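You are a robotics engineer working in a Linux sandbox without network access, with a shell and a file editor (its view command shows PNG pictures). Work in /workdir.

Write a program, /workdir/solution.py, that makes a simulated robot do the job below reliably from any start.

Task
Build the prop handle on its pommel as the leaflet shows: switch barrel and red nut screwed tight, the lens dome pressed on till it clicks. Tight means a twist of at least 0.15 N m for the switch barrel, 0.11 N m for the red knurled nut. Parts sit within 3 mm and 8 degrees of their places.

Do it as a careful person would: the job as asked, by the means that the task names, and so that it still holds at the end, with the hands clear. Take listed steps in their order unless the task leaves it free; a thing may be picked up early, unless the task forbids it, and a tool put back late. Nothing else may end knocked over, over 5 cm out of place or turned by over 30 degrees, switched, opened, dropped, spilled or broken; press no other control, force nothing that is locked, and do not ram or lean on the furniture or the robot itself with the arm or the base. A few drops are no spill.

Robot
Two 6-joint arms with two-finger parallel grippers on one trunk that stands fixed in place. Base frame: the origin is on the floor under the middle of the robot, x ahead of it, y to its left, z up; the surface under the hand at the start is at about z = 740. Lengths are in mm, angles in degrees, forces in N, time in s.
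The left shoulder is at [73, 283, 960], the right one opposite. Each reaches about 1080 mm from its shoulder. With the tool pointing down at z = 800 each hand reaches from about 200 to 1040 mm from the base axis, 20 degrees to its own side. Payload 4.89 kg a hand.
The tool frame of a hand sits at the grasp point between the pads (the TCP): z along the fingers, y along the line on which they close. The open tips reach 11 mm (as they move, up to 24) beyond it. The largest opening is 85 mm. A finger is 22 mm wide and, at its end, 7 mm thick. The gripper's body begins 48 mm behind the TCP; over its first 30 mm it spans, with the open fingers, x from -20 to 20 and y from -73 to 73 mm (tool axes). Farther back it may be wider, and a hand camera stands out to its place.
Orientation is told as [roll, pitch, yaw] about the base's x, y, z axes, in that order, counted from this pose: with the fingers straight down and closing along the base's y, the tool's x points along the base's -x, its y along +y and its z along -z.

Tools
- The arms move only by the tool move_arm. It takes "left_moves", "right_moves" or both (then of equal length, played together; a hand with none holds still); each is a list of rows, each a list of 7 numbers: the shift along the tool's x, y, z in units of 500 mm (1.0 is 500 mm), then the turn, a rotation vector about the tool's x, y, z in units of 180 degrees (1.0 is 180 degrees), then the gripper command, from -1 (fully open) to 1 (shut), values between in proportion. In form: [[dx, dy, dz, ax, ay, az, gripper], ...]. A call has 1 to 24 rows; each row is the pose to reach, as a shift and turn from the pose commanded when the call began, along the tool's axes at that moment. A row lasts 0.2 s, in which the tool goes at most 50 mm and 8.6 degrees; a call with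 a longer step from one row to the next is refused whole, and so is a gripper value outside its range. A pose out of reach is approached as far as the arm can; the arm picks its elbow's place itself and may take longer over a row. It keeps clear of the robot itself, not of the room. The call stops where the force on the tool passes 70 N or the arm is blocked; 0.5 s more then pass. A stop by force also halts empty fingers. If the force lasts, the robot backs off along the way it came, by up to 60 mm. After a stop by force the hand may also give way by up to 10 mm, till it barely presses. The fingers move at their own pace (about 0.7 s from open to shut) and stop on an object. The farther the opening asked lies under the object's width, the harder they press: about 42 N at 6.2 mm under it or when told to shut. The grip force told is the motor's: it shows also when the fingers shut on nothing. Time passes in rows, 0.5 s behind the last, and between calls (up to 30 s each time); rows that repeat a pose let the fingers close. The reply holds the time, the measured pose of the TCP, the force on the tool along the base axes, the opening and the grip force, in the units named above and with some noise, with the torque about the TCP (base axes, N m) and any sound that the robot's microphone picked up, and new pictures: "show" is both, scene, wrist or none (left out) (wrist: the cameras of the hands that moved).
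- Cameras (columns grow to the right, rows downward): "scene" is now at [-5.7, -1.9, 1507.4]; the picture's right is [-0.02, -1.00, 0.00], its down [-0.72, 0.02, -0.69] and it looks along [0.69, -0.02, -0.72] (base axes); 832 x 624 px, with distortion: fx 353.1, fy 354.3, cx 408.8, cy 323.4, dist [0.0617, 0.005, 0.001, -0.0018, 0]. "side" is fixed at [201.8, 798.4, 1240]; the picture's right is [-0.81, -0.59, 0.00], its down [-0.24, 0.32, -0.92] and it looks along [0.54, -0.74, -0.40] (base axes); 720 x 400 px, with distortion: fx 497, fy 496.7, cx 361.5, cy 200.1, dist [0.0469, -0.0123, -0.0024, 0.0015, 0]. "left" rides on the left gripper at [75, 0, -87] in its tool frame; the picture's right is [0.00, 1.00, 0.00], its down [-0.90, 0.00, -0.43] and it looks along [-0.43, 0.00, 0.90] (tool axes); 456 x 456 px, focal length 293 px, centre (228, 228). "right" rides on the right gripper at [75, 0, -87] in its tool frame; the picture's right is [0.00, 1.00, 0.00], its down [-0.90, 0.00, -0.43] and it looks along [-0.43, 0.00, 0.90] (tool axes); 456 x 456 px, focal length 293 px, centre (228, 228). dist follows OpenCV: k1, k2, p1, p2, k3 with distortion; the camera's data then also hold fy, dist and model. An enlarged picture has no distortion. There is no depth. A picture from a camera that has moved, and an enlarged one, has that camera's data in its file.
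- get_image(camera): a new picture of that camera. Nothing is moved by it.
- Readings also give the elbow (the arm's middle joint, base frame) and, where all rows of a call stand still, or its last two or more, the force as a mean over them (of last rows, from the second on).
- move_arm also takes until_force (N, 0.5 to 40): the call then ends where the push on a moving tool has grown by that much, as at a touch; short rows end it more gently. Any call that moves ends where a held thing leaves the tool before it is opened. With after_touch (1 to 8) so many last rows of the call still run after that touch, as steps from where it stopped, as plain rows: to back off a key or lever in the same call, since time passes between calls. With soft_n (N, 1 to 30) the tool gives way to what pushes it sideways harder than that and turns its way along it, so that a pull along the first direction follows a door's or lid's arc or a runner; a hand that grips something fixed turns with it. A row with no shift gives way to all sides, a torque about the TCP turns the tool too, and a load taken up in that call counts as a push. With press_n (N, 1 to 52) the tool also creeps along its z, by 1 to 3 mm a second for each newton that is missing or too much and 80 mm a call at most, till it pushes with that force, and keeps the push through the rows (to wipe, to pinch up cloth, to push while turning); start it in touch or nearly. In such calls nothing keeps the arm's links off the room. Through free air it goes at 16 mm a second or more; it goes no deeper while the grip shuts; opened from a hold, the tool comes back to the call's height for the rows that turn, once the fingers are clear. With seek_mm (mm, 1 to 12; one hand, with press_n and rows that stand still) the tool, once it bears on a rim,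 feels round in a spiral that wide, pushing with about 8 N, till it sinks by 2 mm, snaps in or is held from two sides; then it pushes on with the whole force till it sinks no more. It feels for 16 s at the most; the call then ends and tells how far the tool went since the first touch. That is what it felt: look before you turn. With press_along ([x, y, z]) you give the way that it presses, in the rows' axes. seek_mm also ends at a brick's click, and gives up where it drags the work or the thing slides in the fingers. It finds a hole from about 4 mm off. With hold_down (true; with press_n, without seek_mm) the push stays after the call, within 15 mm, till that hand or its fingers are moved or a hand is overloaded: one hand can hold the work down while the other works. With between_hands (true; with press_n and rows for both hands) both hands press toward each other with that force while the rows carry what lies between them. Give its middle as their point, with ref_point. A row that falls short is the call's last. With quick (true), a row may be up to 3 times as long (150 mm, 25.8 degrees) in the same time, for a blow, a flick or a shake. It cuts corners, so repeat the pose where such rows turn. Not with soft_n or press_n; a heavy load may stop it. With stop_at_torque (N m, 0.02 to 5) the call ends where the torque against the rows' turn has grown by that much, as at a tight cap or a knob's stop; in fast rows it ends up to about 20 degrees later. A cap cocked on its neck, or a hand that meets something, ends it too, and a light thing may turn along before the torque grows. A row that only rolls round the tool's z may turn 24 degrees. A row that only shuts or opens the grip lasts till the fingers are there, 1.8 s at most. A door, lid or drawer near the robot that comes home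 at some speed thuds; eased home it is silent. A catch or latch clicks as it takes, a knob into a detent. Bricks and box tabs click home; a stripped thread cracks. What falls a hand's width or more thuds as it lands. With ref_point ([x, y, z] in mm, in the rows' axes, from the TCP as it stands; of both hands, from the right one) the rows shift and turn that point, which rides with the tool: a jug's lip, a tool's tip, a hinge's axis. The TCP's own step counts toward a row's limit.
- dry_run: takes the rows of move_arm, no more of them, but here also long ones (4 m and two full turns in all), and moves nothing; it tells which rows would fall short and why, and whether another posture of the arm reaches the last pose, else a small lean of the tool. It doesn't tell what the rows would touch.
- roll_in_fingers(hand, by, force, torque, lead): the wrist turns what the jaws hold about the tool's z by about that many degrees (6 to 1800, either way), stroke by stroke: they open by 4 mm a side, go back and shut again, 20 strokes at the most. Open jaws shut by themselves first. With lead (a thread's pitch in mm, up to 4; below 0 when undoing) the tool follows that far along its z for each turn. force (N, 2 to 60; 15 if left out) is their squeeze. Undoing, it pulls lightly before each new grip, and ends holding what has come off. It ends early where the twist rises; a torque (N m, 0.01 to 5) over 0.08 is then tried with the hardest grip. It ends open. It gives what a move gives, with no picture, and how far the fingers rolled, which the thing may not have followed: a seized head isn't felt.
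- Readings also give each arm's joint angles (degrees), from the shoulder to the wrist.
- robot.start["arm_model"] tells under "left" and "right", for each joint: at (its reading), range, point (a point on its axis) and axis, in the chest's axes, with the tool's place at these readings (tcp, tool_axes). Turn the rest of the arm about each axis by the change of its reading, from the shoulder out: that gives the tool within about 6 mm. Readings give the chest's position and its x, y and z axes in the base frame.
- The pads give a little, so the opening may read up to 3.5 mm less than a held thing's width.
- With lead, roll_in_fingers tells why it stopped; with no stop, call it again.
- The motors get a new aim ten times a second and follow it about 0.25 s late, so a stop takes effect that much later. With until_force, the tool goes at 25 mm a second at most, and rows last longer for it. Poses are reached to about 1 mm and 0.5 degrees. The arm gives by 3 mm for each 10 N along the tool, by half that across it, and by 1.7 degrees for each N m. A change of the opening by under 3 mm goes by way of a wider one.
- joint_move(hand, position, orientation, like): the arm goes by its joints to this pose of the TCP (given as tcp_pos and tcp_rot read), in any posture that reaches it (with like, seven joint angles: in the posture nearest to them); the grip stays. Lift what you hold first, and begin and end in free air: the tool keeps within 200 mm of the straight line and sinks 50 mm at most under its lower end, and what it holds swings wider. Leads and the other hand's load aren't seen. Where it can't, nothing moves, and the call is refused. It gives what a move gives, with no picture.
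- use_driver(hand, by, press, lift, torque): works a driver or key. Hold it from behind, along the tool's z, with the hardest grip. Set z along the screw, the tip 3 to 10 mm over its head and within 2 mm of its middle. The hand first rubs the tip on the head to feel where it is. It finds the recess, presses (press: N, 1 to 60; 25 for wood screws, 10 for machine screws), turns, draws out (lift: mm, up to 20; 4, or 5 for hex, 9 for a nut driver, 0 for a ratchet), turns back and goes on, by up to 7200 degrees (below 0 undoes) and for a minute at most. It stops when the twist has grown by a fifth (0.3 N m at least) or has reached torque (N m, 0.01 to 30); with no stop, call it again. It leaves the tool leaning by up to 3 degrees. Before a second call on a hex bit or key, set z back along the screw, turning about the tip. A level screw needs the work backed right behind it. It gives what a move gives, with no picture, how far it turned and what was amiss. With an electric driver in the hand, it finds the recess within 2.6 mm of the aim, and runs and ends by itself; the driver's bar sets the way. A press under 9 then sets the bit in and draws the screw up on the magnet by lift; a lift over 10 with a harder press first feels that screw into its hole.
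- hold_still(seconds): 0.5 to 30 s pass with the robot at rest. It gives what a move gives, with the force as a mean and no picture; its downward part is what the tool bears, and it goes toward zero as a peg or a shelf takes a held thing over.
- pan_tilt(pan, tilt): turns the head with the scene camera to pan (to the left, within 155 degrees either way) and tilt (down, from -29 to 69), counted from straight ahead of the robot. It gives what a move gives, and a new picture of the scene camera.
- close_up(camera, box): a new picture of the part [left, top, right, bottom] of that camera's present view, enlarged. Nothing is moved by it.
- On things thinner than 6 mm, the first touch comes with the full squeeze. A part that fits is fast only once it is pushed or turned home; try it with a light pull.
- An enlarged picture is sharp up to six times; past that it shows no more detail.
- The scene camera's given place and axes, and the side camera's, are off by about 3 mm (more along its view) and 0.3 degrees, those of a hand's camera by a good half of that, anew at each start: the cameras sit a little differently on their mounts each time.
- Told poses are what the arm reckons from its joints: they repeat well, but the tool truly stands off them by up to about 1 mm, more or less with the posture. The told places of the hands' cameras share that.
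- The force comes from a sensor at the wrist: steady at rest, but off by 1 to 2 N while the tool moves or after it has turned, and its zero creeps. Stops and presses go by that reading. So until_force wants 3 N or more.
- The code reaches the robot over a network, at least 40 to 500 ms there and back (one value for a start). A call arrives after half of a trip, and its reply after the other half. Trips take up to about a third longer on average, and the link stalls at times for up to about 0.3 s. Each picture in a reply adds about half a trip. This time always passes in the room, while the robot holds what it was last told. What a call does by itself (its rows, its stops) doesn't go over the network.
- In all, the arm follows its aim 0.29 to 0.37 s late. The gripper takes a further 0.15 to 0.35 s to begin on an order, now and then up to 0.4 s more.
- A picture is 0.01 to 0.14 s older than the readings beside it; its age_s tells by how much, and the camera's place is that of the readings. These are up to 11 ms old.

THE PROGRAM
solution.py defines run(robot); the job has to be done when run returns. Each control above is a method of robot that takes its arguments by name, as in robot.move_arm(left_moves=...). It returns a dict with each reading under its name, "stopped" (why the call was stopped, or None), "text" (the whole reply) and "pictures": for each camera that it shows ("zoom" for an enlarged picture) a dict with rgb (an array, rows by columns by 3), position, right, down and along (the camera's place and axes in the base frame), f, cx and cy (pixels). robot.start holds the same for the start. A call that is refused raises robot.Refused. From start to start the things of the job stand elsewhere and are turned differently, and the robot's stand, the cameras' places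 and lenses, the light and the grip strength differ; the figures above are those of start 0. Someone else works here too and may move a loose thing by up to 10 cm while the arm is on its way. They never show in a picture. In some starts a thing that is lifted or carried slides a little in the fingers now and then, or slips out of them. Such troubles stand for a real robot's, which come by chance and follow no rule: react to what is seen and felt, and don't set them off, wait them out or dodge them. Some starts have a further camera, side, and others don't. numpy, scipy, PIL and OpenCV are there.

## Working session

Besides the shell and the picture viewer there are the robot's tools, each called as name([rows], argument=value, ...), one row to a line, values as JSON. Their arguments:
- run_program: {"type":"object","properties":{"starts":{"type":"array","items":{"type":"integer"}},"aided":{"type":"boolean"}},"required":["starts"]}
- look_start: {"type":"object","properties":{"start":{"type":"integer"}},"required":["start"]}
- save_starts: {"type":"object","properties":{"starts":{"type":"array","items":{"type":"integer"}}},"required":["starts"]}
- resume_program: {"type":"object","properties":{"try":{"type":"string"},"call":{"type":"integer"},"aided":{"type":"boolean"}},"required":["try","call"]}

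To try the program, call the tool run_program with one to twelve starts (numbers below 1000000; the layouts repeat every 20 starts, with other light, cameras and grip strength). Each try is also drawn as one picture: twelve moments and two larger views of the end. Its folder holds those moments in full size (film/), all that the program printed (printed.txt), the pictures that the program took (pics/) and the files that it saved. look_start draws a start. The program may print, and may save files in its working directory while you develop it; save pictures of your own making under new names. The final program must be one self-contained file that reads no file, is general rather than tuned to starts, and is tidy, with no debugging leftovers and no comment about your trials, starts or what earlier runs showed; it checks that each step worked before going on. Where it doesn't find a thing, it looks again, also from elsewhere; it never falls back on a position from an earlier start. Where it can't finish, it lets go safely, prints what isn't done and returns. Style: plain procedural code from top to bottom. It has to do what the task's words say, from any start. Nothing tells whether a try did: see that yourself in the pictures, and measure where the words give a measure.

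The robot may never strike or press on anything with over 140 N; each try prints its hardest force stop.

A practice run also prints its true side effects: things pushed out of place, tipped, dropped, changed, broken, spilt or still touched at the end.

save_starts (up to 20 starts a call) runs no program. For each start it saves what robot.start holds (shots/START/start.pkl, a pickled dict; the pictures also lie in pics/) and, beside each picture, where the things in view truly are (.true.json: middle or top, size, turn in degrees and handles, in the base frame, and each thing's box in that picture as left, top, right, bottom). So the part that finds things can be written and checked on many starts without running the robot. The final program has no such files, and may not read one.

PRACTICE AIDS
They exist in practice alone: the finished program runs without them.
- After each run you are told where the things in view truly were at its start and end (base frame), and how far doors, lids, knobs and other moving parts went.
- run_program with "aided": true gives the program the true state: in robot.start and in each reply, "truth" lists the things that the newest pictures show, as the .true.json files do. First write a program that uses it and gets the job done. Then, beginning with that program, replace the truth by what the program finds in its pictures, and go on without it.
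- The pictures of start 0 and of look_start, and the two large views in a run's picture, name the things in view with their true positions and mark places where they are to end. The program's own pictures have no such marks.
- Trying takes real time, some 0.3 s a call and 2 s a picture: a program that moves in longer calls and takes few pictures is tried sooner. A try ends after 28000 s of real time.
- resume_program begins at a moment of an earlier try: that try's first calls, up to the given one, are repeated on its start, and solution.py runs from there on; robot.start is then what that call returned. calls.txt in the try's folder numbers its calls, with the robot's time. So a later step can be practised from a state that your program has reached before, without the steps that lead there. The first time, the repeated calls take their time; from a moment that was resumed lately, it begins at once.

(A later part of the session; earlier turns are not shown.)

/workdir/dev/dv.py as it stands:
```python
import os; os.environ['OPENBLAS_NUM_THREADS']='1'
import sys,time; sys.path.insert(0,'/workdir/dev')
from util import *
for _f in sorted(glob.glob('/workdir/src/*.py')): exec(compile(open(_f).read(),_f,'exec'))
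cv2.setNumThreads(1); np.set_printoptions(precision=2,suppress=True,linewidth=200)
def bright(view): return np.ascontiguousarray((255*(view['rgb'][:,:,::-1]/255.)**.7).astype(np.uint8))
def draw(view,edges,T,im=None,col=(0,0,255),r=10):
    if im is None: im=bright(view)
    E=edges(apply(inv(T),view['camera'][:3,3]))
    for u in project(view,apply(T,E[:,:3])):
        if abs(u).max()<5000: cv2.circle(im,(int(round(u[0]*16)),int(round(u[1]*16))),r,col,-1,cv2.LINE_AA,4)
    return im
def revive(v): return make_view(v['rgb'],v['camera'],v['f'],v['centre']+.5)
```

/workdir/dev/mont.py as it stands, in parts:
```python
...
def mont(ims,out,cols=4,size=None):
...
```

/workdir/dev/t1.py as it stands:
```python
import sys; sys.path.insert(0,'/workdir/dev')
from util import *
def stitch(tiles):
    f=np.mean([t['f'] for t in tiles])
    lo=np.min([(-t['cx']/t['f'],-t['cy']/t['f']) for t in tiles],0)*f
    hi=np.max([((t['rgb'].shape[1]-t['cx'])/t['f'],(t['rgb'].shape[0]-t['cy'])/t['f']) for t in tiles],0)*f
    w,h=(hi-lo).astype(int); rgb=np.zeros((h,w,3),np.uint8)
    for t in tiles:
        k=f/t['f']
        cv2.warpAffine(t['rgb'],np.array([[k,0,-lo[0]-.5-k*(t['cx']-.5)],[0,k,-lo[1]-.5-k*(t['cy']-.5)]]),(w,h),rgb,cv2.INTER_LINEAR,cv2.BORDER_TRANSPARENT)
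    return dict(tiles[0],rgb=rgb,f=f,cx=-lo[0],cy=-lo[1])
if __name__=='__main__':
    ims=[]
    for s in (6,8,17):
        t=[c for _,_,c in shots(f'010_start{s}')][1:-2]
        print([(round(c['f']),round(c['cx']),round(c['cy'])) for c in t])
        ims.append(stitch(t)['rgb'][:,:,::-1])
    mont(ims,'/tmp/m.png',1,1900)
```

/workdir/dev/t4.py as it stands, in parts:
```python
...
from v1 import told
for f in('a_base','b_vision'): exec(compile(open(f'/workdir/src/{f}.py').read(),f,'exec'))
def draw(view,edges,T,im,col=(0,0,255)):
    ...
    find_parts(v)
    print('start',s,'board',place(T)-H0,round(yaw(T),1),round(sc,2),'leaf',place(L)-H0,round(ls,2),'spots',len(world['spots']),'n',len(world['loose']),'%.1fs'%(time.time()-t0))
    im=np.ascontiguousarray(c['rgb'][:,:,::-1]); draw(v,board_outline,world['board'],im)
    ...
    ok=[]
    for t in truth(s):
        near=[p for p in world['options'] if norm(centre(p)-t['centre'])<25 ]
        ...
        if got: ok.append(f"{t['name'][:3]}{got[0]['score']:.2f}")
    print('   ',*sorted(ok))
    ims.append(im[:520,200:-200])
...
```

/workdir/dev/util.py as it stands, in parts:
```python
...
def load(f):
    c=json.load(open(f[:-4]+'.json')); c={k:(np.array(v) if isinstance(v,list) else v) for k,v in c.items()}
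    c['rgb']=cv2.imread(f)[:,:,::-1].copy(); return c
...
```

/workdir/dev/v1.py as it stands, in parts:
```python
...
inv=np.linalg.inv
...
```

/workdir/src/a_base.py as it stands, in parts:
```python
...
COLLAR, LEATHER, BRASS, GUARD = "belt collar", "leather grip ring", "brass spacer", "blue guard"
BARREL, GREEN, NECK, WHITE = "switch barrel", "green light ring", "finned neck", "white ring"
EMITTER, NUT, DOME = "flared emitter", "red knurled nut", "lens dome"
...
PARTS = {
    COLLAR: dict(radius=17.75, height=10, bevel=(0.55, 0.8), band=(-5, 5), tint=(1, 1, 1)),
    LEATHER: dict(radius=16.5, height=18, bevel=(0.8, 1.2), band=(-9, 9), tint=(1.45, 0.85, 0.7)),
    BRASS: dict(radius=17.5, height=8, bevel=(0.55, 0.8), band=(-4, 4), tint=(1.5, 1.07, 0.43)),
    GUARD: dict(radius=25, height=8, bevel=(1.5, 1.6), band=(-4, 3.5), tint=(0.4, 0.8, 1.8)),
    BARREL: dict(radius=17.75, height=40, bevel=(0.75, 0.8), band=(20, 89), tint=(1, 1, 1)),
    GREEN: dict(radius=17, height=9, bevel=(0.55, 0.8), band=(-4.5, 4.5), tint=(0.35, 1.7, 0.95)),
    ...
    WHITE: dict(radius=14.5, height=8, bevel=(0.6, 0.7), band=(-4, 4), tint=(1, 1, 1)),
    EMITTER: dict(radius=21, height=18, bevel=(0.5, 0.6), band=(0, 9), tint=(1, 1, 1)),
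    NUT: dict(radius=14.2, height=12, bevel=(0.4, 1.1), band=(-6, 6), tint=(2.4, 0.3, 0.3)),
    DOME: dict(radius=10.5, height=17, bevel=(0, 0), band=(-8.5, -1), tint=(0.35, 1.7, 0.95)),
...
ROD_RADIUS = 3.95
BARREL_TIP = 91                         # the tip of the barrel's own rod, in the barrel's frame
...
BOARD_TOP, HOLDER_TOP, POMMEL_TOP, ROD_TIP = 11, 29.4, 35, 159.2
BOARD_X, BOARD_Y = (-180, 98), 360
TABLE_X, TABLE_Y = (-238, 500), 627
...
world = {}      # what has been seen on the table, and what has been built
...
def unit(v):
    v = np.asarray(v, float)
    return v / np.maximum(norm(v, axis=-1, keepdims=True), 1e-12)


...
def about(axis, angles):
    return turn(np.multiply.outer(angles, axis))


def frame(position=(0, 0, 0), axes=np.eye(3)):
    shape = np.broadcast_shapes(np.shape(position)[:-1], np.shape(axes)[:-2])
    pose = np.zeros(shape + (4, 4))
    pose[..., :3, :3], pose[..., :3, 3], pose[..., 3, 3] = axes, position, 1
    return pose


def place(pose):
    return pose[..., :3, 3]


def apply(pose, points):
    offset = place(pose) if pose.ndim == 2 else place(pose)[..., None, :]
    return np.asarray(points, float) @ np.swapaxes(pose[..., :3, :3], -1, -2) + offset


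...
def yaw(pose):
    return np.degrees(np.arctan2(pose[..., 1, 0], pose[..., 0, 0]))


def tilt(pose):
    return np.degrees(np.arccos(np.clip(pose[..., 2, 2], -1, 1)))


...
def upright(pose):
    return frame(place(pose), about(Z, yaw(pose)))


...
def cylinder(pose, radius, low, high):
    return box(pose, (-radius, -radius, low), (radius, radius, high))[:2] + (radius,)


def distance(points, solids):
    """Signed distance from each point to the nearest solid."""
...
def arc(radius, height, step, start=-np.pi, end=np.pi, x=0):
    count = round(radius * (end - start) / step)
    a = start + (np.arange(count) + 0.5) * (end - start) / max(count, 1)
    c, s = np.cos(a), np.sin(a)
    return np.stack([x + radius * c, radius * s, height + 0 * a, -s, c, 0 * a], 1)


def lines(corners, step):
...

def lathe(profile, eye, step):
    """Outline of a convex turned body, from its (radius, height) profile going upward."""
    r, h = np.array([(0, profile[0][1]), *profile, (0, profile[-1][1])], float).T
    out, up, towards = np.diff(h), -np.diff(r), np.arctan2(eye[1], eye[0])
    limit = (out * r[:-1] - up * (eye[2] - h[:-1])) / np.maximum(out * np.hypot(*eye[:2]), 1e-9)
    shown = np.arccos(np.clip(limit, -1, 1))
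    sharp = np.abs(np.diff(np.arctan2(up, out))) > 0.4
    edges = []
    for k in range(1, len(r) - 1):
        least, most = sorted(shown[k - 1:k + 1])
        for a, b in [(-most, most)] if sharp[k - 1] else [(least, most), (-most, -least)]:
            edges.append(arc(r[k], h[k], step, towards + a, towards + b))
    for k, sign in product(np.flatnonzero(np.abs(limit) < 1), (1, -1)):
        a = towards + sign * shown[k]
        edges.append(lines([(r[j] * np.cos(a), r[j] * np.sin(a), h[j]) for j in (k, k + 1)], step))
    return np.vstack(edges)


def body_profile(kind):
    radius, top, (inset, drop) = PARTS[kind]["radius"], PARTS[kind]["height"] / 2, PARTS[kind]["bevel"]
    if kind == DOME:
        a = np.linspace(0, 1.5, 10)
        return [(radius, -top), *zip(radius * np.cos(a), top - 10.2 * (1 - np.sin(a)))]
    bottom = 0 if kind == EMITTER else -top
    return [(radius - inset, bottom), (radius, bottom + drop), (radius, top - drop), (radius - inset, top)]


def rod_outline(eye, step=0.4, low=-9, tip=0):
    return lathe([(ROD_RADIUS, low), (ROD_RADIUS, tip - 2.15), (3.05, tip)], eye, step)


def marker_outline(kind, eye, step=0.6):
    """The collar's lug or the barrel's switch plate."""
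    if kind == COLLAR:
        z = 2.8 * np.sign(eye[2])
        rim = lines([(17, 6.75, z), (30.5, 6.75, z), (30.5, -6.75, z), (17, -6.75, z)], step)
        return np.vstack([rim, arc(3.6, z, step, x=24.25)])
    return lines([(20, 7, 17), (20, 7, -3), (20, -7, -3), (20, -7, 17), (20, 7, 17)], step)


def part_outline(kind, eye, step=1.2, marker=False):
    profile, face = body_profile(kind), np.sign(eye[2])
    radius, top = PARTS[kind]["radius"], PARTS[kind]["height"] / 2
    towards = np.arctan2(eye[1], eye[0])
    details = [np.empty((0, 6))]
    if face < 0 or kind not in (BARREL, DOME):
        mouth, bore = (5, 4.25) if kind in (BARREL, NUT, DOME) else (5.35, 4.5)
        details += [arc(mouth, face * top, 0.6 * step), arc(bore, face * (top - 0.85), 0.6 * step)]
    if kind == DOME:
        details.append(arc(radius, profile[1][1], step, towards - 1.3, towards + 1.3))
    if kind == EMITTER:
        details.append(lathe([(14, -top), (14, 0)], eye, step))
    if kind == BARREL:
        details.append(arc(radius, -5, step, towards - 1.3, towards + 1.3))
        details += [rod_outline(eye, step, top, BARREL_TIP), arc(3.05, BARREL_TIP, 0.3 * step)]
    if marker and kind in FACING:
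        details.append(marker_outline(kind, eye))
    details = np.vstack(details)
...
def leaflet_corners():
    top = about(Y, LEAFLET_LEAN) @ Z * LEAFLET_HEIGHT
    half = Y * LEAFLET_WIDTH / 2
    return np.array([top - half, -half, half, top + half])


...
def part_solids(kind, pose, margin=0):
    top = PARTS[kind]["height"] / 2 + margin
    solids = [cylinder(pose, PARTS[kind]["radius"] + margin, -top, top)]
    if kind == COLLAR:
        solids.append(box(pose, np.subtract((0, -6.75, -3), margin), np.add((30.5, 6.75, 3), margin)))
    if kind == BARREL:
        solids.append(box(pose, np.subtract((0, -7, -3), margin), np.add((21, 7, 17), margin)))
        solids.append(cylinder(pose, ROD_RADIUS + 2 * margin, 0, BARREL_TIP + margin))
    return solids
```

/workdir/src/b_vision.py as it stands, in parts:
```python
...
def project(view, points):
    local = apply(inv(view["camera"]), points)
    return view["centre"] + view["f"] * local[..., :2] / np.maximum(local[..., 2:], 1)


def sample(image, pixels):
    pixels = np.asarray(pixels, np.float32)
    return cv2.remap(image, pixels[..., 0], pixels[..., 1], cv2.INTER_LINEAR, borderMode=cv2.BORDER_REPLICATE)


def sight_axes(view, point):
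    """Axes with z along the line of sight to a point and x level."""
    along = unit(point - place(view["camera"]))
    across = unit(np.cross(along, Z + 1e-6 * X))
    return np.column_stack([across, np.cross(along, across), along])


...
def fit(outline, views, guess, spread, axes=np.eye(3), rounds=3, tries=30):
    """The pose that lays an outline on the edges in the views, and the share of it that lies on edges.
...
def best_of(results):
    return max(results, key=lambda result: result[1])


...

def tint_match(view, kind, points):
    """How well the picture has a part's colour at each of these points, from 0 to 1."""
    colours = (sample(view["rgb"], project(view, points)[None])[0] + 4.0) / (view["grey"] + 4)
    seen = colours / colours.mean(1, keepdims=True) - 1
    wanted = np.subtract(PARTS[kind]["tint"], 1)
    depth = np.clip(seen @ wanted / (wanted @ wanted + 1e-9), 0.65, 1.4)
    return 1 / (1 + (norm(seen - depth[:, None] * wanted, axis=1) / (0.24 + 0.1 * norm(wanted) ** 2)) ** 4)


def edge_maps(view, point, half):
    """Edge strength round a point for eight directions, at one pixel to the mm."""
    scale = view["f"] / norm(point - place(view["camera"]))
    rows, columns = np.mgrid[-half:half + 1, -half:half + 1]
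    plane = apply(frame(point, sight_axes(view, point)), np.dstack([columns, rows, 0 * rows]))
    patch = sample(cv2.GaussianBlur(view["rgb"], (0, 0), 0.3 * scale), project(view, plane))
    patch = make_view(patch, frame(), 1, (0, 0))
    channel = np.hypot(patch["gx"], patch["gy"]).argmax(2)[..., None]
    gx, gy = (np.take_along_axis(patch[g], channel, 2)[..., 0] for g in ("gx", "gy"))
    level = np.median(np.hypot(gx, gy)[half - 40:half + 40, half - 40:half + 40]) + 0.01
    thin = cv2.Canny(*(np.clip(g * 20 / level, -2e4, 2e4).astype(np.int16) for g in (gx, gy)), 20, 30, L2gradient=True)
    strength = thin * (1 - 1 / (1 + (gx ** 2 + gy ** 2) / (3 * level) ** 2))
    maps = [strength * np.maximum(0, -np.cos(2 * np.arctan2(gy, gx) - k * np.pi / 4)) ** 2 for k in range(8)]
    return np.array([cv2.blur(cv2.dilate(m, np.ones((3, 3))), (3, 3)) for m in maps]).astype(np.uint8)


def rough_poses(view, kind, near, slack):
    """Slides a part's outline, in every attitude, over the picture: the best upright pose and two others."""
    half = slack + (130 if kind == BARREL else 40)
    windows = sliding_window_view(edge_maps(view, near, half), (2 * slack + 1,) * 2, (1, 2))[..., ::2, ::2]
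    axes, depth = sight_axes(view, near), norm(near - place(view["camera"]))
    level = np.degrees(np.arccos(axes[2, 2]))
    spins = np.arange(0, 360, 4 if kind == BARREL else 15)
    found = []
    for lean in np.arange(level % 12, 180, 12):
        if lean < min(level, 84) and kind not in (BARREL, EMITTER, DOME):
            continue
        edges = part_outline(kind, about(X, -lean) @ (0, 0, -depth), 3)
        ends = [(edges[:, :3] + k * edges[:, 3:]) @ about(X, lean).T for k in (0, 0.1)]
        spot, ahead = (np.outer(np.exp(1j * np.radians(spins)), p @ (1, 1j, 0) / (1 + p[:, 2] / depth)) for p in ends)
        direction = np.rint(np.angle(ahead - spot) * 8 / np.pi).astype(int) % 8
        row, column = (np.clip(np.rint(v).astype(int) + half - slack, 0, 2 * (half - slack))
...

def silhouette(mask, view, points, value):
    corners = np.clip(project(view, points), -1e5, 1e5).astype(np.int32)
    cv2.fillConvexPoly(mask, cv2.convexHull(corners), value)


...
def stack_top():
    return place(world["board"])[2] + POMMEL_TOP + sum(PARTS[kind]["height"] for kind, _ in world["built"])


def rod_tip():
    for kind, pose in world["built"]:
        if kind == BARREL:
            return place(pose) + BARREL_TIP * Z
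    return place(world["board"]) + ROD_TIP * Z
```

View /tmp/m.png

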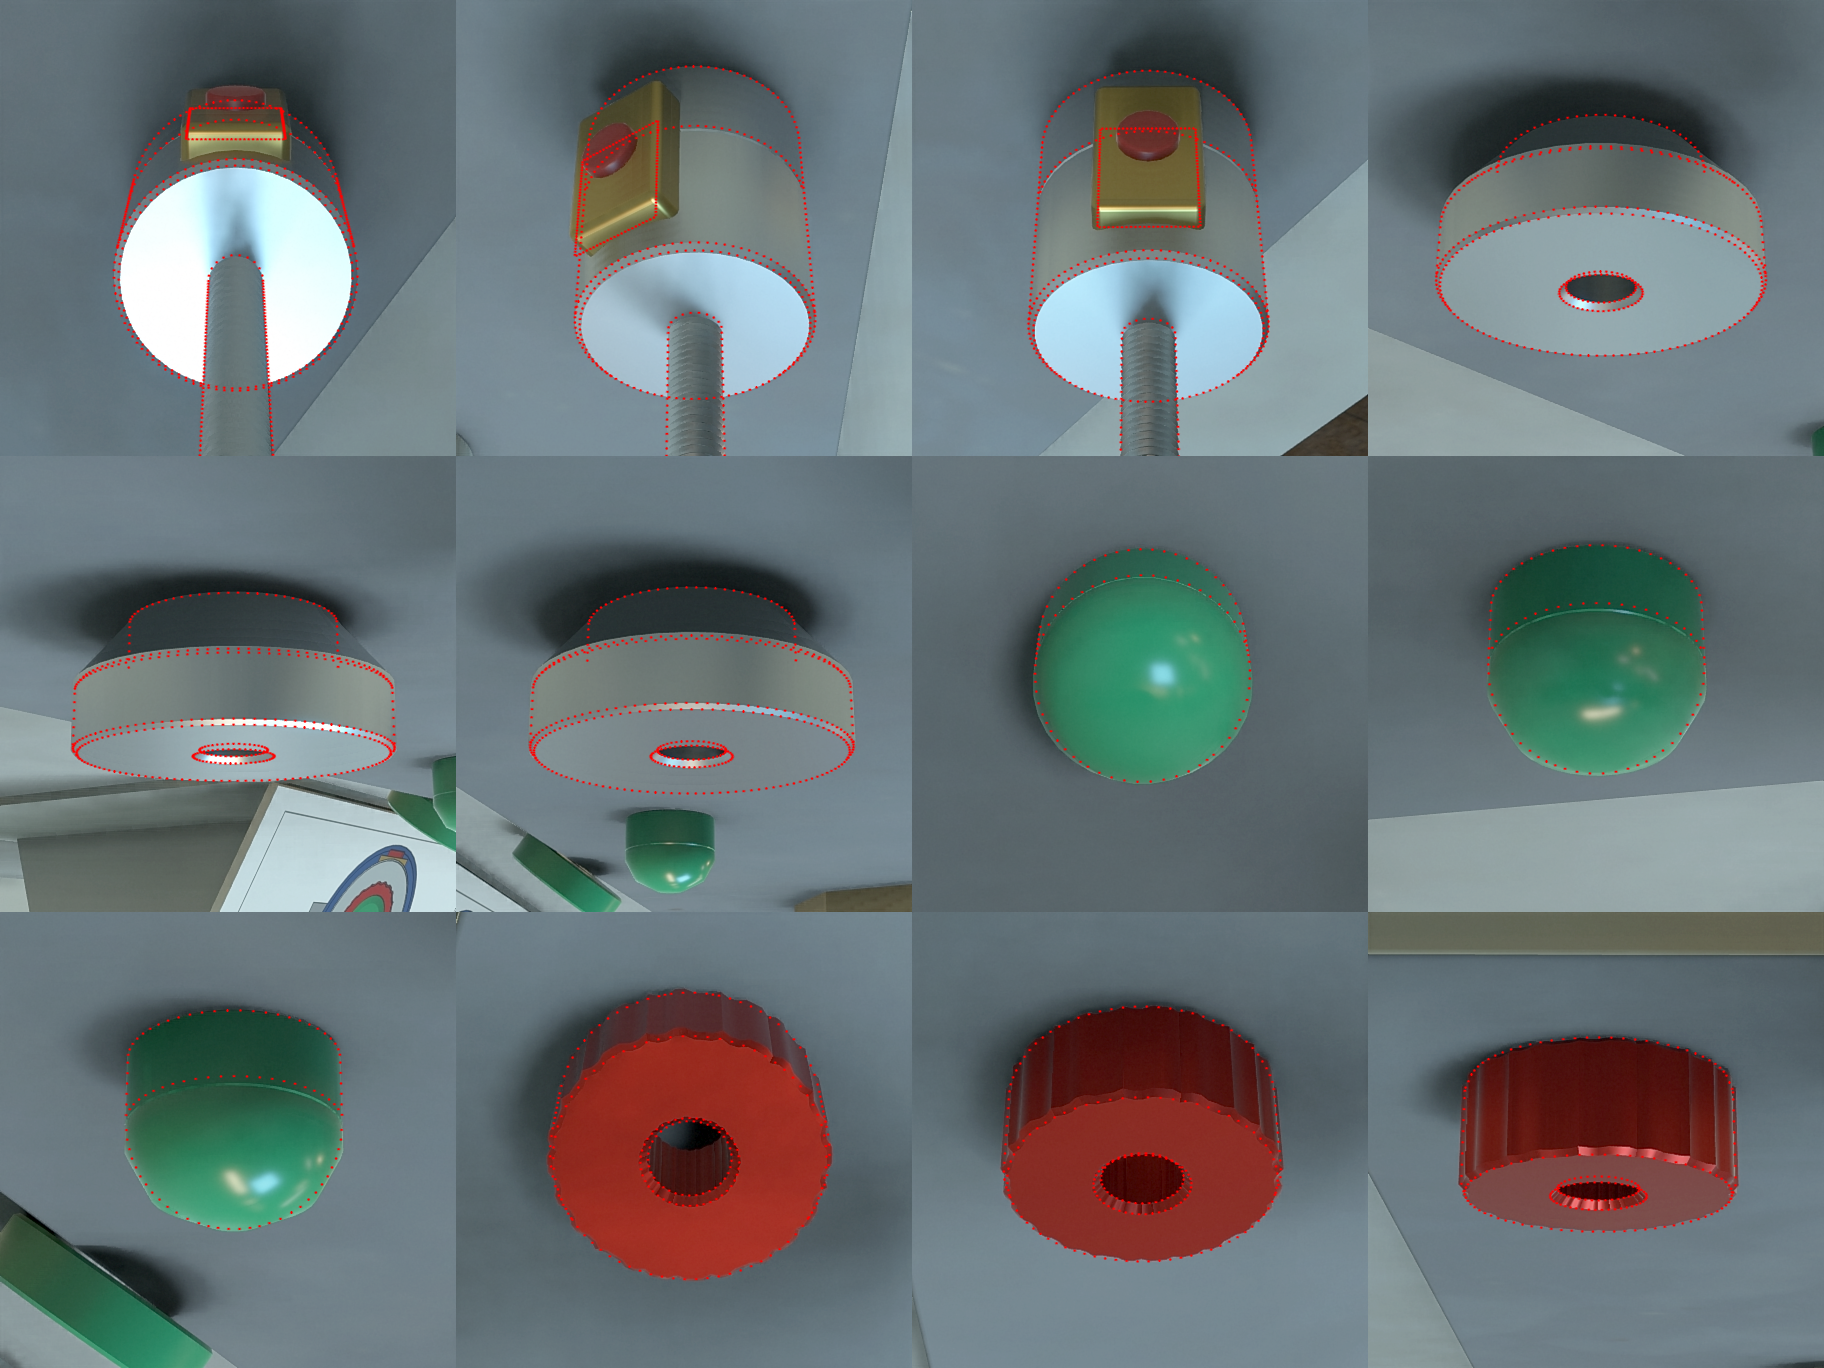

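```bash
cd /workdir && cat > dev/t6.py <<'E'
from dv import *
V=pickle.load(open('/workdir/runs/011_start0/views.pkl','rb')); ims=[]
def tune(name,make,p,G,spread=(.6,.6,.6,0,0,0),steps=(.6,.3,.15,.07),poses=None):
    vs=[revive(v) for n,v in V if n==name]; p=np.array(p,float)
    Ts=poses or [fit(make(p),[v],G,(1,1,1,0,0,0))[0] for v in vs]
    def ev(p): return [fit(make(p),[v],T,spread,rounds=2,tries=6) for v,T in zip(vs,Ts)]
    best=np.mean([s for _,s in ev(p)])
    for st in steps:
      for rep in range(2):
        for i in range(len(p)):
            for d in(st,-st):
                q=p.copy(); q[i]+=d; r=ev(q); s=np.mean([s for _,s in r])
                if s>best:
                    best,p=s,q
                    if not poses: Ts=[T for T,_ in r]
    r=ev(p); print(name,p,[(place(T-G).round(2).tolist(),round(yaw(T),1).item(),round(float(s),2)) for T,s in r])
    for i in(0,2): ims.append(draw(vs[i],make(p),r[i][0]))
    return [T for T,_ in r]
def az(e): return np.arctan2(e[1],e[0])
tune('dome',lambda p:lambda e:np.vstack([lathe([(10.1,-8.5),(p[0],-8),(p[0],p[1]),(p[2],p[3]),(p[4],p[5]),(p[6],p[7]),(p[8],8.5)],e,.6),arc(p[0],p[1],.6,az(e)-1.3,az(e)+1.3)]),[10.5,-.7,10.4,1.6,8,5.6,4.3,7.8,.5],frame((849,-155,759.5)))
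tune('emi',lambda p:lambda e:np.vstack([lathe([(p[0],-9),(21,p[1]),(21,9-p[2]),(21-p[3],9)],e,1),arc(5.35,9,.7),arc(4.5,8.15,.7)]),[14,0,.6,.5],frame((823,-274,760)))
tune('nut',lambda p:lambda e:np.vstack([lathe([(p[0]-p[1],-6),(p[0],-6+p[2]),(p[0],6-p[2]),(p[0]-p[1],6)],e,1),arc(p[3],6,.5),arc(p[4],6-p[5],.5)]),[14.2,.4,.7,4.9,4.1,.85],frame((639,-332,757)))
G=frame((640.2,-214.8,771),about(Z,-56))
Ts=tune('bar',lambda p:lambda e:np.vstack([lathe([(p[0]-p[1],-20),(p[0],-20+p[2]),(p[0],20-p[2]),(p[0]-p[1],20)],e,1),arc(p[0],p[3],1,az(e)-1.3,az(e)+1.3),lathe([(p[4],20),(p[4],60)],e,1)]),[17.75,.75,.8,-5,3.95],G,steps=(.3,.15,.07))
def plate(p):
    def f(e):
        b=arc(p[4],p[5],.5); b=b[:,[2,0,1,5,3,4]]+[0,0,p[6],0,0,0]
        return np.vstack([lines([(p[0],p[1],p[2]),(p[0],p[1],p[3]),(p[0],-p[1],p[3]),(p[0],-p[1],p[2]),(p[0],p[1],p[2])],.6),b])
    return f
tune('bar',plate,[21,7.8,15,-11,4.5,23,2],G,(.1,.1,.1,0,0,2),(1.5,.8,.4,.2,.1),Ts)
mont(ims,'/tmp/m.png',5,380)
E
time python3 dev/t6.py
```

```text
dome [10.5  -0.7   9.8   3.1   8.07  6.13  4.9   7.8   0.57] [([-0.53, 0.07, 0.14], 0.0, 0.64), ([-0.13, -0.1, -0.39], 0.0, 0.67), ([-0.07, 0.63, -0.36], 0.0, 0.58)]
emi [13.55 -0.07  1.2   0.5 ] [([-0.34, 0.17, -0.12], 0.0, 0.79), ([-0.17, 0.45, 0.11], 0.0, 0.9), ([-0.07, 0.64, 0.41], 0.0, 0.8), ([-0.62, 0.76, 0.52], 0.0, 0.78)]
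nut [13.6   0.32  1.38  4.9   4.1   0.85] [([-3.04, -0.74, 4.67], 0.0, 0.55), ([-3.34, -0.04, 2.21], 0.0, 0.63), ([-2.65, 0.04, 0.69], 0.0, 0.65)]
bar [17.61  0.98  0.95 -4.47  3.88] [([0.25, -0.47, 1.81], -56.0, 0.68), ([0.11, -0.66, 2.05], -56.0, 0.67), ([0.06, -1.0, 1.04], -56.0, 0.69), ([0.34, -0.86, 1.15], -56.0, 0.8), ([-0.33, -0.82, 0.4], -56.0, 0.74)]
bar [ 20.8   7.8  15.6 -10.6  -0.1  22.4   3.2] [([0.12, -0.29, 1.85], -56.1, 0.6), ([-0.15, -0.37, 2.1], -56.2, 0.64), ([-0.13, -1.23, 0.8], -56.6, 0.74), ([0.45, -1.01, 0.81], -56.0, 0.77), ([-0.27, -0.93, 0.37], -54.1, 0.41)]
real	0m24.500s
user	0m24.359s
sys	0m0.128s
```

View /tmp/m.png

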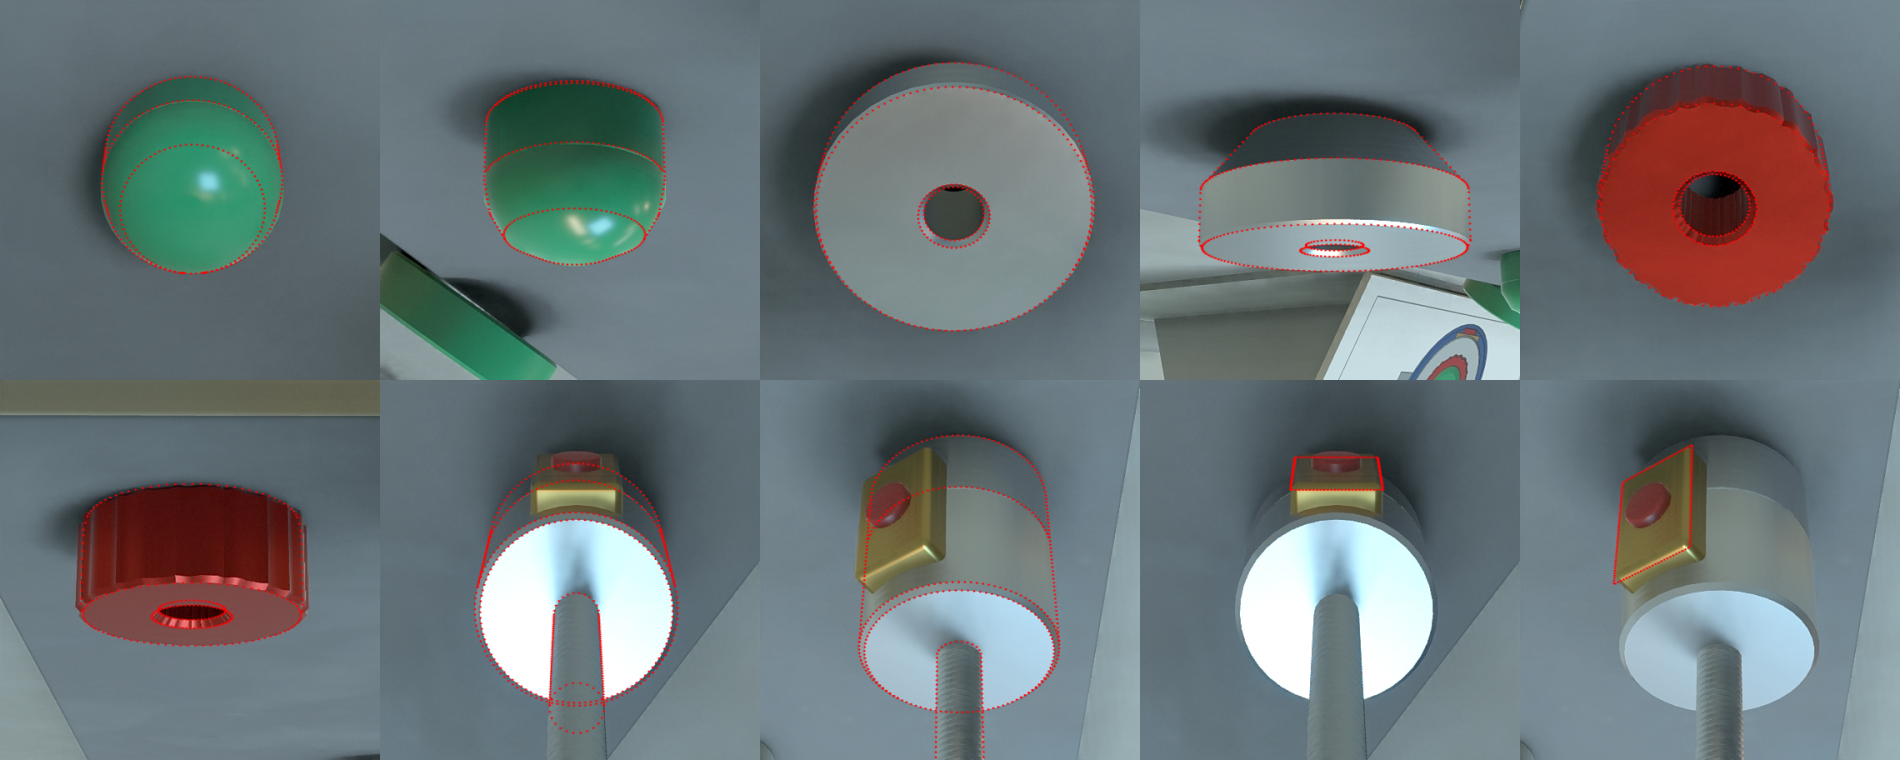

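```bash
cd /workdir && cat > dev/sub.py <<'E'
import re
def sub(f,a,b,n=1):
    p=f'/workdir/src/{f}.py'; s=open(p).read(); assert s.count(a)>=1,('missing',a); assert n==0 or s.count(a)==n,(s.count(a),a); open(p,'w').write(s.replace(a,b))
def redef(f,text):
    """replace top-level functions by name; new ones go after the previously replaced one"""
    p=f'/workdir/src/{f}.py'; s=open(p).read(); pos=len(s)
    for part in re.split(r'(?m)^(?=def )',text):
        if not part.strip(): continue
        name=re.match(r'def (\w+)',part)[1]; part=part.rstrip()+'\n\n\n'
        m=re.search(rf'(?ms)^def {name}\(.*?(?=^\S|\Z)',s)
        a,b=m.span() if m else (pos,pos)
        s=s[:a]+part+s[b:]; pos=a+len(part)
    open(p,'w').write(s)
def undef(f,*names):
    p=f'/workdir/src/{f}.py'; s=open(p).read()
    for name in names:
        s,n=re.subn(rf'(?ms)^def {name}\(.*?(?=^\S|\Z)','',s); assert n==1,name
    open(p,'w').write(s)
E
cd dev && python3 - <<'E'
from sub import *
sub('a_base','height=40, bevel=(0.75, 0.8)','height=40, bevel=(0.95, 0.95)')
sub('a_base','height=18, bevel=(0.5, 0.6)','height=18, bevel=(0.55, 1)')
sub('a_base','radius=14.2, height=12, bevel=(0.4, 1.1)','radius=14.25, height=12, bevel=(0.45, 0.9)')
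sub('a_base','def lathe(profile, eye, step):','def lathe(profile, eye, step, crease=0.4):')
sub('a_base','np.arctan2(up, out))) > 0.4','np.arctan2(up, out))) > crease')
sub('a_base','np.subtract((0, -7, -3), margin), np.add((21, 7, 17), margin)','np.subtract((0, -8, -11), margin), np.add((22.5, 8, 16), margin)')
redef('a_base','''
def body_profile(kind):
    radius, top, (inset, drop) = PARTS[kind]["radius"], PARTS[kind]["height"] / 2, PARTS[kind]["bevel"]
    if kind == DOME:
        return [(radius, -top), (radius, -0.7), (10.2, 1.9), (8.05, 6.05), (4.9, 7.8), (0.5, top)]
    foot = [(13.55, -top), (radius, 0)] if kind == EMITTER else [(radius - inset, -top), (radius, drop - top)]
    return foot + [(radius, top - drop), (radius - inset, top)]

def marker_outline(kind, eye, step=0.6):
    """The collar's lug or the barrel's switch."""
    if kind == COLLAR:
        z = 2.8 * np.sign(eye[2])
        rim = lines([(17, 6.75, z), (30.5, 6.75, z), (30.5, -6.75, z), (17, -6.75, z)], step)
        return np.vstack([rim, arc(3.6, z, step, x=24.25)])
    plate = [(21, s * 7.85, z) for s, z in ((1, 15.6), (1, -10.6), (-1, -10.6), (-1, 15.6), (1, 15.6))]
    return np.vstack([lines(plate, step), arc(4.5, 22.2, step, x=2.5)[:, [2, 1, 0, 5, 4, 3]]])

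def part_outline(kind, eye, step=1.2, marker=False):
    radius, top, face = PARTS[kind]["radius"], PARTS[kind]["height"] / 2, np.sign(eye[2])
    towards = np.arctan2(eye[1], eye[0])
    edges = [lathe(body_profile(kind), eye, step, crease=1 if kind == DOME else 0.4)]
    if face < 0 or kind not in (BARREL, DOME):
        mouth, bore = (5.1, 4.3) if kind in (BARREL, NUT, DOME) else (5.35, 4.5)
        edges += [arc(mouth, face * top, 0.6 * step), arc(bore, face * (top - 0.85), 0.6 * step)]
    if kind in (BARREL, DOME):
        edges.append(arc(radius, -0.7 if kind == DOME else -4.5, step, towards - 1.3, towards + 1.3))
    standing_out = [marker_outline(kind, eye)] if marker else []
    if kind == BARREL:
        standing_out += [rod_outline(eye, step, top, BARREL_TIP), arc(3.05, BARREL_TIP, 0.3 * step)]
    for extra in standing_out:
        sight = extra[:, :3] + np.geomspace(1, 60, 14)[:, None, None] * unit(eye - extra[:, :3])
        edges.append(extra[distance(sight, [cylinder(frame(), radius - 1, 1 - top, top - 1)]).min(0) > 0])
    return np.vstack(edges)

def hull(kind):
    """Points that span the round surface of a part."""
    rims = body_profile(kind) + [(ROD_RADIUS, BARREL_TIP)] * (kind == BARREL)
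    return np.vstack([arc(r, h, r * np.pi / 8)[:, :3] for r, h in rims])
''')
redef('b_vision','''
def tint_match(view, kind, points):
    """How well the picture has a part's colour at each of these points, from 0 to 1."""
    colours = (sample(view["rgb"], project(view, points)[None])[0] + 4.0) / (view["grey"] + 4)
    seen = colours / colours.mean(1, keepdims=True) - 1
    wanted = np.subtract(PARTS[kind]["tint"], 1)
    depth = np.clip(seen @ wanted / (wanted @ wanted + 1e-9), 0.65, 1.4)
    match = 1 / (1 + (norm(seen - depth[:, None] * wanted, axis=1) / (0.2 + 0.1 * norm(wanted) ** 2)) ** 4)
    darkest, brightest = {NECK: (0, 0.9), WHITE: (0.9, 99)}.get(kind, (0, 99))
    return match * np.where((colours.mean(1) > darkest) & (colours.mean(1) < brightest), 1, 0.5)

def off_board(point):
    """How far outside the board's outline a point lies; below zero inside it."""
    x, y, _ = apply(inv(world["board"]), point)
    return max(BOARD_X[0] - x, x - BOARD_X[1], abs(y) - BOARD_Y)

def settled(view, kind, pose):
    """Slides a pose along the line of sight until the part rests on the holder, the board or the table."""
    points = apply(pose, hull(kind))
    lowest = points[:, 2].min()
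    foot = points[points[:, 2] < lowest + 0.5].mean(0)
    ray = place(pose) - place(view["camera"])
    shifts = []
    for level in (HOLDER_TOP, BOARD_TOP, 0):
        shift = ray * (world["board"][2, 3] + level - lowest) / ray[2]
        on_holder, outside = norm((foot + shift - place(world["board"]))[:2]) < 45, off_board(foot + shift)
        if {HOLDER_TOP: on_holder, BOARD_TOP: outside < 3, 0: outside > 3}[level]:
            shifts.append(shift)
    shift = min(shifts, key=norm, default=np.zeros(3))
    return frame(shift) @ pose if norm(shift) < 0.03 * norm(ray) else pose

def find_marker(view, kind, pose):
    """Turns a pose about its own axis until x points at the lug or the switch; also tells how well that shows."""
    results = [(pose, 0)]
    for guess in pose @ frame(axes=about(Z, np.arange(0, 360, 20))):
        if kind == BARREL:
            plate = apply(guess, list(product([21], (-5, 5), (-8, -5, 10, 13))))
            facing = unit(apply(inv(guess), place(view["camera"]))[:2] - (21, 0))[0]
            if facing < 0.2 or tint_match(view, BRASS, plate).mean() < 0.35:
                continue
        results.append(fit(partial(marker_outline, kind), [view], guess, (0.1, 0.1, 0.2, 0, 0, 7), pose[:3, :3], 2, 10))
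    found, score = best_of(results)
    return frame(place(pose), found[:3, :3]), score

def recognise(view, kind, near, slack):
    """The pose in which a part of this kind best explains the picture round a point, and how well it does."""
    outline, axes, results = partial(part_outline, kind), sight_axes(view, near), []
    for guess, freedom in zip(rough_poses(view, kind, near, slack), (0, 6, 6)):
        pose, score = fit(outline, [view], guess, (1.5, 1.5, 6, freedom, freedom, freedom), axes, tries=16)
        if tilt(pose) > 90 and kind not in (BARREL, EMITTER, DOME):
            pose = pose @ frame(axes=about(X, 180))
        pose = settled(view, kind, upright(pose) if tilt(pose) < 6 else pose)
        if kind == COLLAR and score > 0.3:
            pose, lug = find_marker(view, kind, pose)
            score = 0.65 * score + 0.35 * lug
        propped = kind == BARREL or -10 < off_board(place(pose)) < 28 or abs(tilt(pose) - 90) < 8
        score -= 0 if tilt(pose) < 6 else 0.04 if propped else 0.12
        results.append((pose, score * min(1, 0.2 + 1.2 * tint_match(view, kind, apply(pose, 0.6 * hull(kind))).mean())))
    return best_of(results)

def running_median(image, axis, reach=36):
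    index = np.arange(image.shape[axis])
    return np.median([image.take(index + k, axis, mode="clip") for k in range(-reach, reach + 1, 6)], 0)

def busy_spots(view):
    """Points just over the table where something stands out from the board and the table top."""
    board = world["board"]
    xs, ys = np.mgrid[TABLE_X[0] - 20:TABLE_X[1]:2, -TABLE_Y:TABLE_Y:2]
    grid = apply(board, np.dstack([xs, ys, 0 * xs + 16]))
    pixels = project(view, grid)
    tone = cv2.GaussianBlur(np.log(sample(view["rgb"], pixels) + np.float32(15)), (0, 0), 0.7)
    tone = 2.5 * tone - 1.5 * tone.mean(2, keepdims=True)
    contrast = np.min([norm(tone - running_median(tone, axis), axis=2) for axis in (0, 1)], 0)
    free = np.zeros(view["rgb"].shape[:2], np.uint8)
    free[8:-8, 8:-8] = 1
    known = [apply(world["leaflet"], leaflet_corners() * (1.1, 1.05, 1.05) - 12 * X)]
    for radius, top in ((48, HOLDER_TOP + 1), (20, stack_top() - board[2, 3]), (6, rod_tip()[2] - board[2, 3])):
        known.append(apply(board, np.vstack([arc(radius, height, 3)[:, :3] for height in (BOARD_TOP, top)])))
    for points in known:
        cv2.fillConvexPoly(free, cv2.convexHull(np.clip(project(view, points), -3e4, 3e4).astype(np.int32)), 0)
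    density = cv2.GaussianBlur(np.clip(contrast * 5 - 0.5, 0, 1) * sample(free, pixels), (0, 0), 6)
    peaks = (density == cv2.dilate(density, np.ones((11, 11)))) & (density > 0.12)
    return grid[peaks][np.argsort(-density[peaks])][:26]
''')
undef('b_vision','silhouette')
E
cd ..; sed -i "s/^    print('   ',\*sorted(ok))/    print('   ',*sorted(ok,key=lambda s:s[3:])[:5],'false',[(p['kind'][:5],round(float(p['score']),2)) for p in world['options'] if min(norm(centre(p)-t['centre']) for t in TT)>45][:3])/; s/for t in truth(s):/for t in (TT:=truth(s)):/; s/'board',place(T)-H0,round(yaw(T),1),round(sc,2),'leaf',place(L)-H0,round(ls,2),//" dev/t4.py
python3 dev/t4.py 0 4 8 19 2 & python3 dev/t4.py 6 7 9 12 17 > /tmp/o2; wait; cat /tmp/o2
```

```text
start 0 spots 18 n 16 10.2s
   OK  belt collar [596.0, 353.0, 752.0] 21 [('belt ', 0.81, [10.0, 1.0, -1.0], 20), ('finne', 0.63, [8.0, -1.0, 1.0], 22), ('switc', 0.43, [17.0, 4.0, -9.0], 136)]
    swi0.49 gre0.53 whi0.72 fla0.72 gre0.72 false [('white', 0.53), ('belt ', 0.5), ('brass', 0.46)]
start 4 spots 16 n 16 8.4s
   OK  leather grip ring [805.0, 84.0, 749.0] 0 [('leath', 0.62, [-2.0, -0.0, 0.0], 0), ('brass', 0.6, [9.0, 1.0, -5.0], 0)]
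   OK  leather grip ring [498.0, -20.0, 756.0] 29 [('leath', 0.71, [2.0, 0.0, 0.0], 34), ('brass', 0.66, [6.0, 0.0, -8.0], 14)]
    swi0.56 lea0.62 red0.63 lea0.71 gre0.72 false [('switc', 0.64), ('switc', 0.55), ('finne', 0.51)]
start 8 spots 17 n 15 7.4s
   MISS belt collar [920.0, 298.0, 745.0] 0 [('belt ', 0.57, [2.0, 4.0, 0.0], 0), ('finne', 0.41, [-4.0, 2.0, 2.0], 0)]
   MISS switch barrel [899.0, 34.0, 782.0] 59 [('switc', 0.45, [-2.0, 2.0, 1.0], 60)]
    bra0.52 blu0.62 lea0.70 lea0.71 fla0.72 false [('flare', 0.47), ('leath', 0.45), ('finne', 0.44)]
start 19 spots 16 n 16 6.6s
   OK  belt collar [789.0, 244.0, 756.0] 0 [('belt ', 0.66, [-5.0, -5.0, 0.0], 0), ('finne', 0.61, [-10.0, -6.0, 2.0], 0)]
   MISS switch barrel [436.0, -264.0, 757.0] 90 [('switc', 0.55, [-0.0, 2.0, 1.0], 89)]
    bel0.66 fin0.69 lea0.70 gre0.70 red0.77 false [('switc', 0.66), ('switc', 0.56)]
start 2 spots 17 n 16 6.2s
   MISS belt collar [571.0, 354.0, 745.0] 0 [('belt ', 0.74, [-5.0, -1.0, 0.0], 0), ('finne', 0.67, [-8.0, -3.0, 2.0], 0), ('flare', 0.44, [-13.0, -8.0, 7.0], 14)]
   MISS switch barrel [761.0, -210.0, 806.0] 0 []
   OK  green lens dome [724.0, -424.0, 753.0] 36 [('lens ', 0.79, [-4.0, 3.0, 0.0], 48)]
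    whi0.76 blu0.79 fin0.79 gre0.79 fla0.80 false [('belt ', 0.87), ('white', 0.8), ('flare', 0.65)]
start 6 spots 16 n 16 7.6s
   OK  green lens dome [462.0, 123.0, 759.0] 0 [('lens ', 0.77, [-1.0, -0.0, -0.0], 35)]
    fin0.59 swi0.64 bra0.70 gre0.70 blu0.71 false [('switc', 0.57), ('belt ', 0.44), ('finne', 0.41)]
start 7 spots 16 n 16 6.8s
   OK  belt collar [557.0, 271.0, 756.0] 0 [('belt ', 0.79, [7.0, 6.0, 0.0], 0), ('finne', 0.65, [3.0, 5.0, 2.0], 0)]
   OK  finned neck [819.0, -276.0, 758.0] 0 [('finne', 0.82, [-4.0, 0.0, 0.0], 0), ('belt ', 0.53, [0.0, -1.0, -2.0], 0)]
   OK  white ring [632.0, -353.0, 744.0] 0 [('white', 0.69, [-4.0, 2.0, 0.0], 0)]
   OK  flared emitter [848.0, 81.0, 755.0] 38 [('belt ', 0.73, [-10.0, -7.0, 0.0], 43), ('white', 0.53, [-18.0, 1.0, 8.0], 41), ('flare', 0.52, [-8.0, -4.0, 5.0], 139)]
   MISS green lens dome [862.0, -74.0, 748.0] 0 []
    fla0.52 swi0.55 whi0.69 gre0.70 lea0.74 false [('switc', 0.53)]
start 9 spots 17 n 16 8.9s
   MISS belt collar [751.0, 236.0, 751.0] 21 [('belt ', 0.7, [-12.0, -12.0, 5.0], 45), ('finne', 0.51, [-10.0, -0.0, 6.0], 46), ('white', 0.49, [-8.0, -16.0, 1.0], 44)]
   MISS switch barrel [706.0, -428.0, 806.0] 0 [('switc', 0.67, [-3.0, -1.0, 0.0], 0)]
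   OK  green lens dome [732.0, -219.0, 759.0] 0 [('lens ', 0.74, [-10.0, 2.0, 5.0], 52)]
    whi0.73 gre0.74 blu0.77 lea0.80 lea0.80 false [('belt ', 0.86), ('white', 0.79), ('switc', 0.69)]
start 12 spots 19 n 16 9.9s
   OK  belt collar [543.0, 227.0, 751.0] 19 [('belt ', 0.82, [9.0, 4.0, -1.0], 18), ('leath', 0.58, [6.0, 4.0, 6.0], 38), ('finne', 0.52, [7.0, 4.0, 2.0], 21)]
   MISS finned neck [642.0, -304.0, 758.0] 0 [('finne', 0.65, [-2.0, 1.0, 0.0], 0), ('white', 0.5, [-22.0, 9.0, 7.0], 89)]
    blu0.58 swi0.60 bra0.63 red0.67 gre0.75 false [('finne', 0.65), ('switc', 0.62), ('finne', 0.59)]
start 17 spots 17 n 16 6.5s
   OK  leather grip ring [850.0, 318.0, 755.0] 26 [('leath', 0.53, [-2.0, -0.0, -0.0], 26), ('brass', 0.47, [13.0, 2.0, -1.0], 39)]
   MISS switch barrel [523.0, -111.0, 795.0] 0 [('switc', 0.5, [0.0, 2.0, 0.0], 0)]
    lea0.53 red0.63 lea0.64 fla0.65 gre0.69 false [('belt ', 0.63), ('switc', 0.58), ('finne', 0.52)]
```

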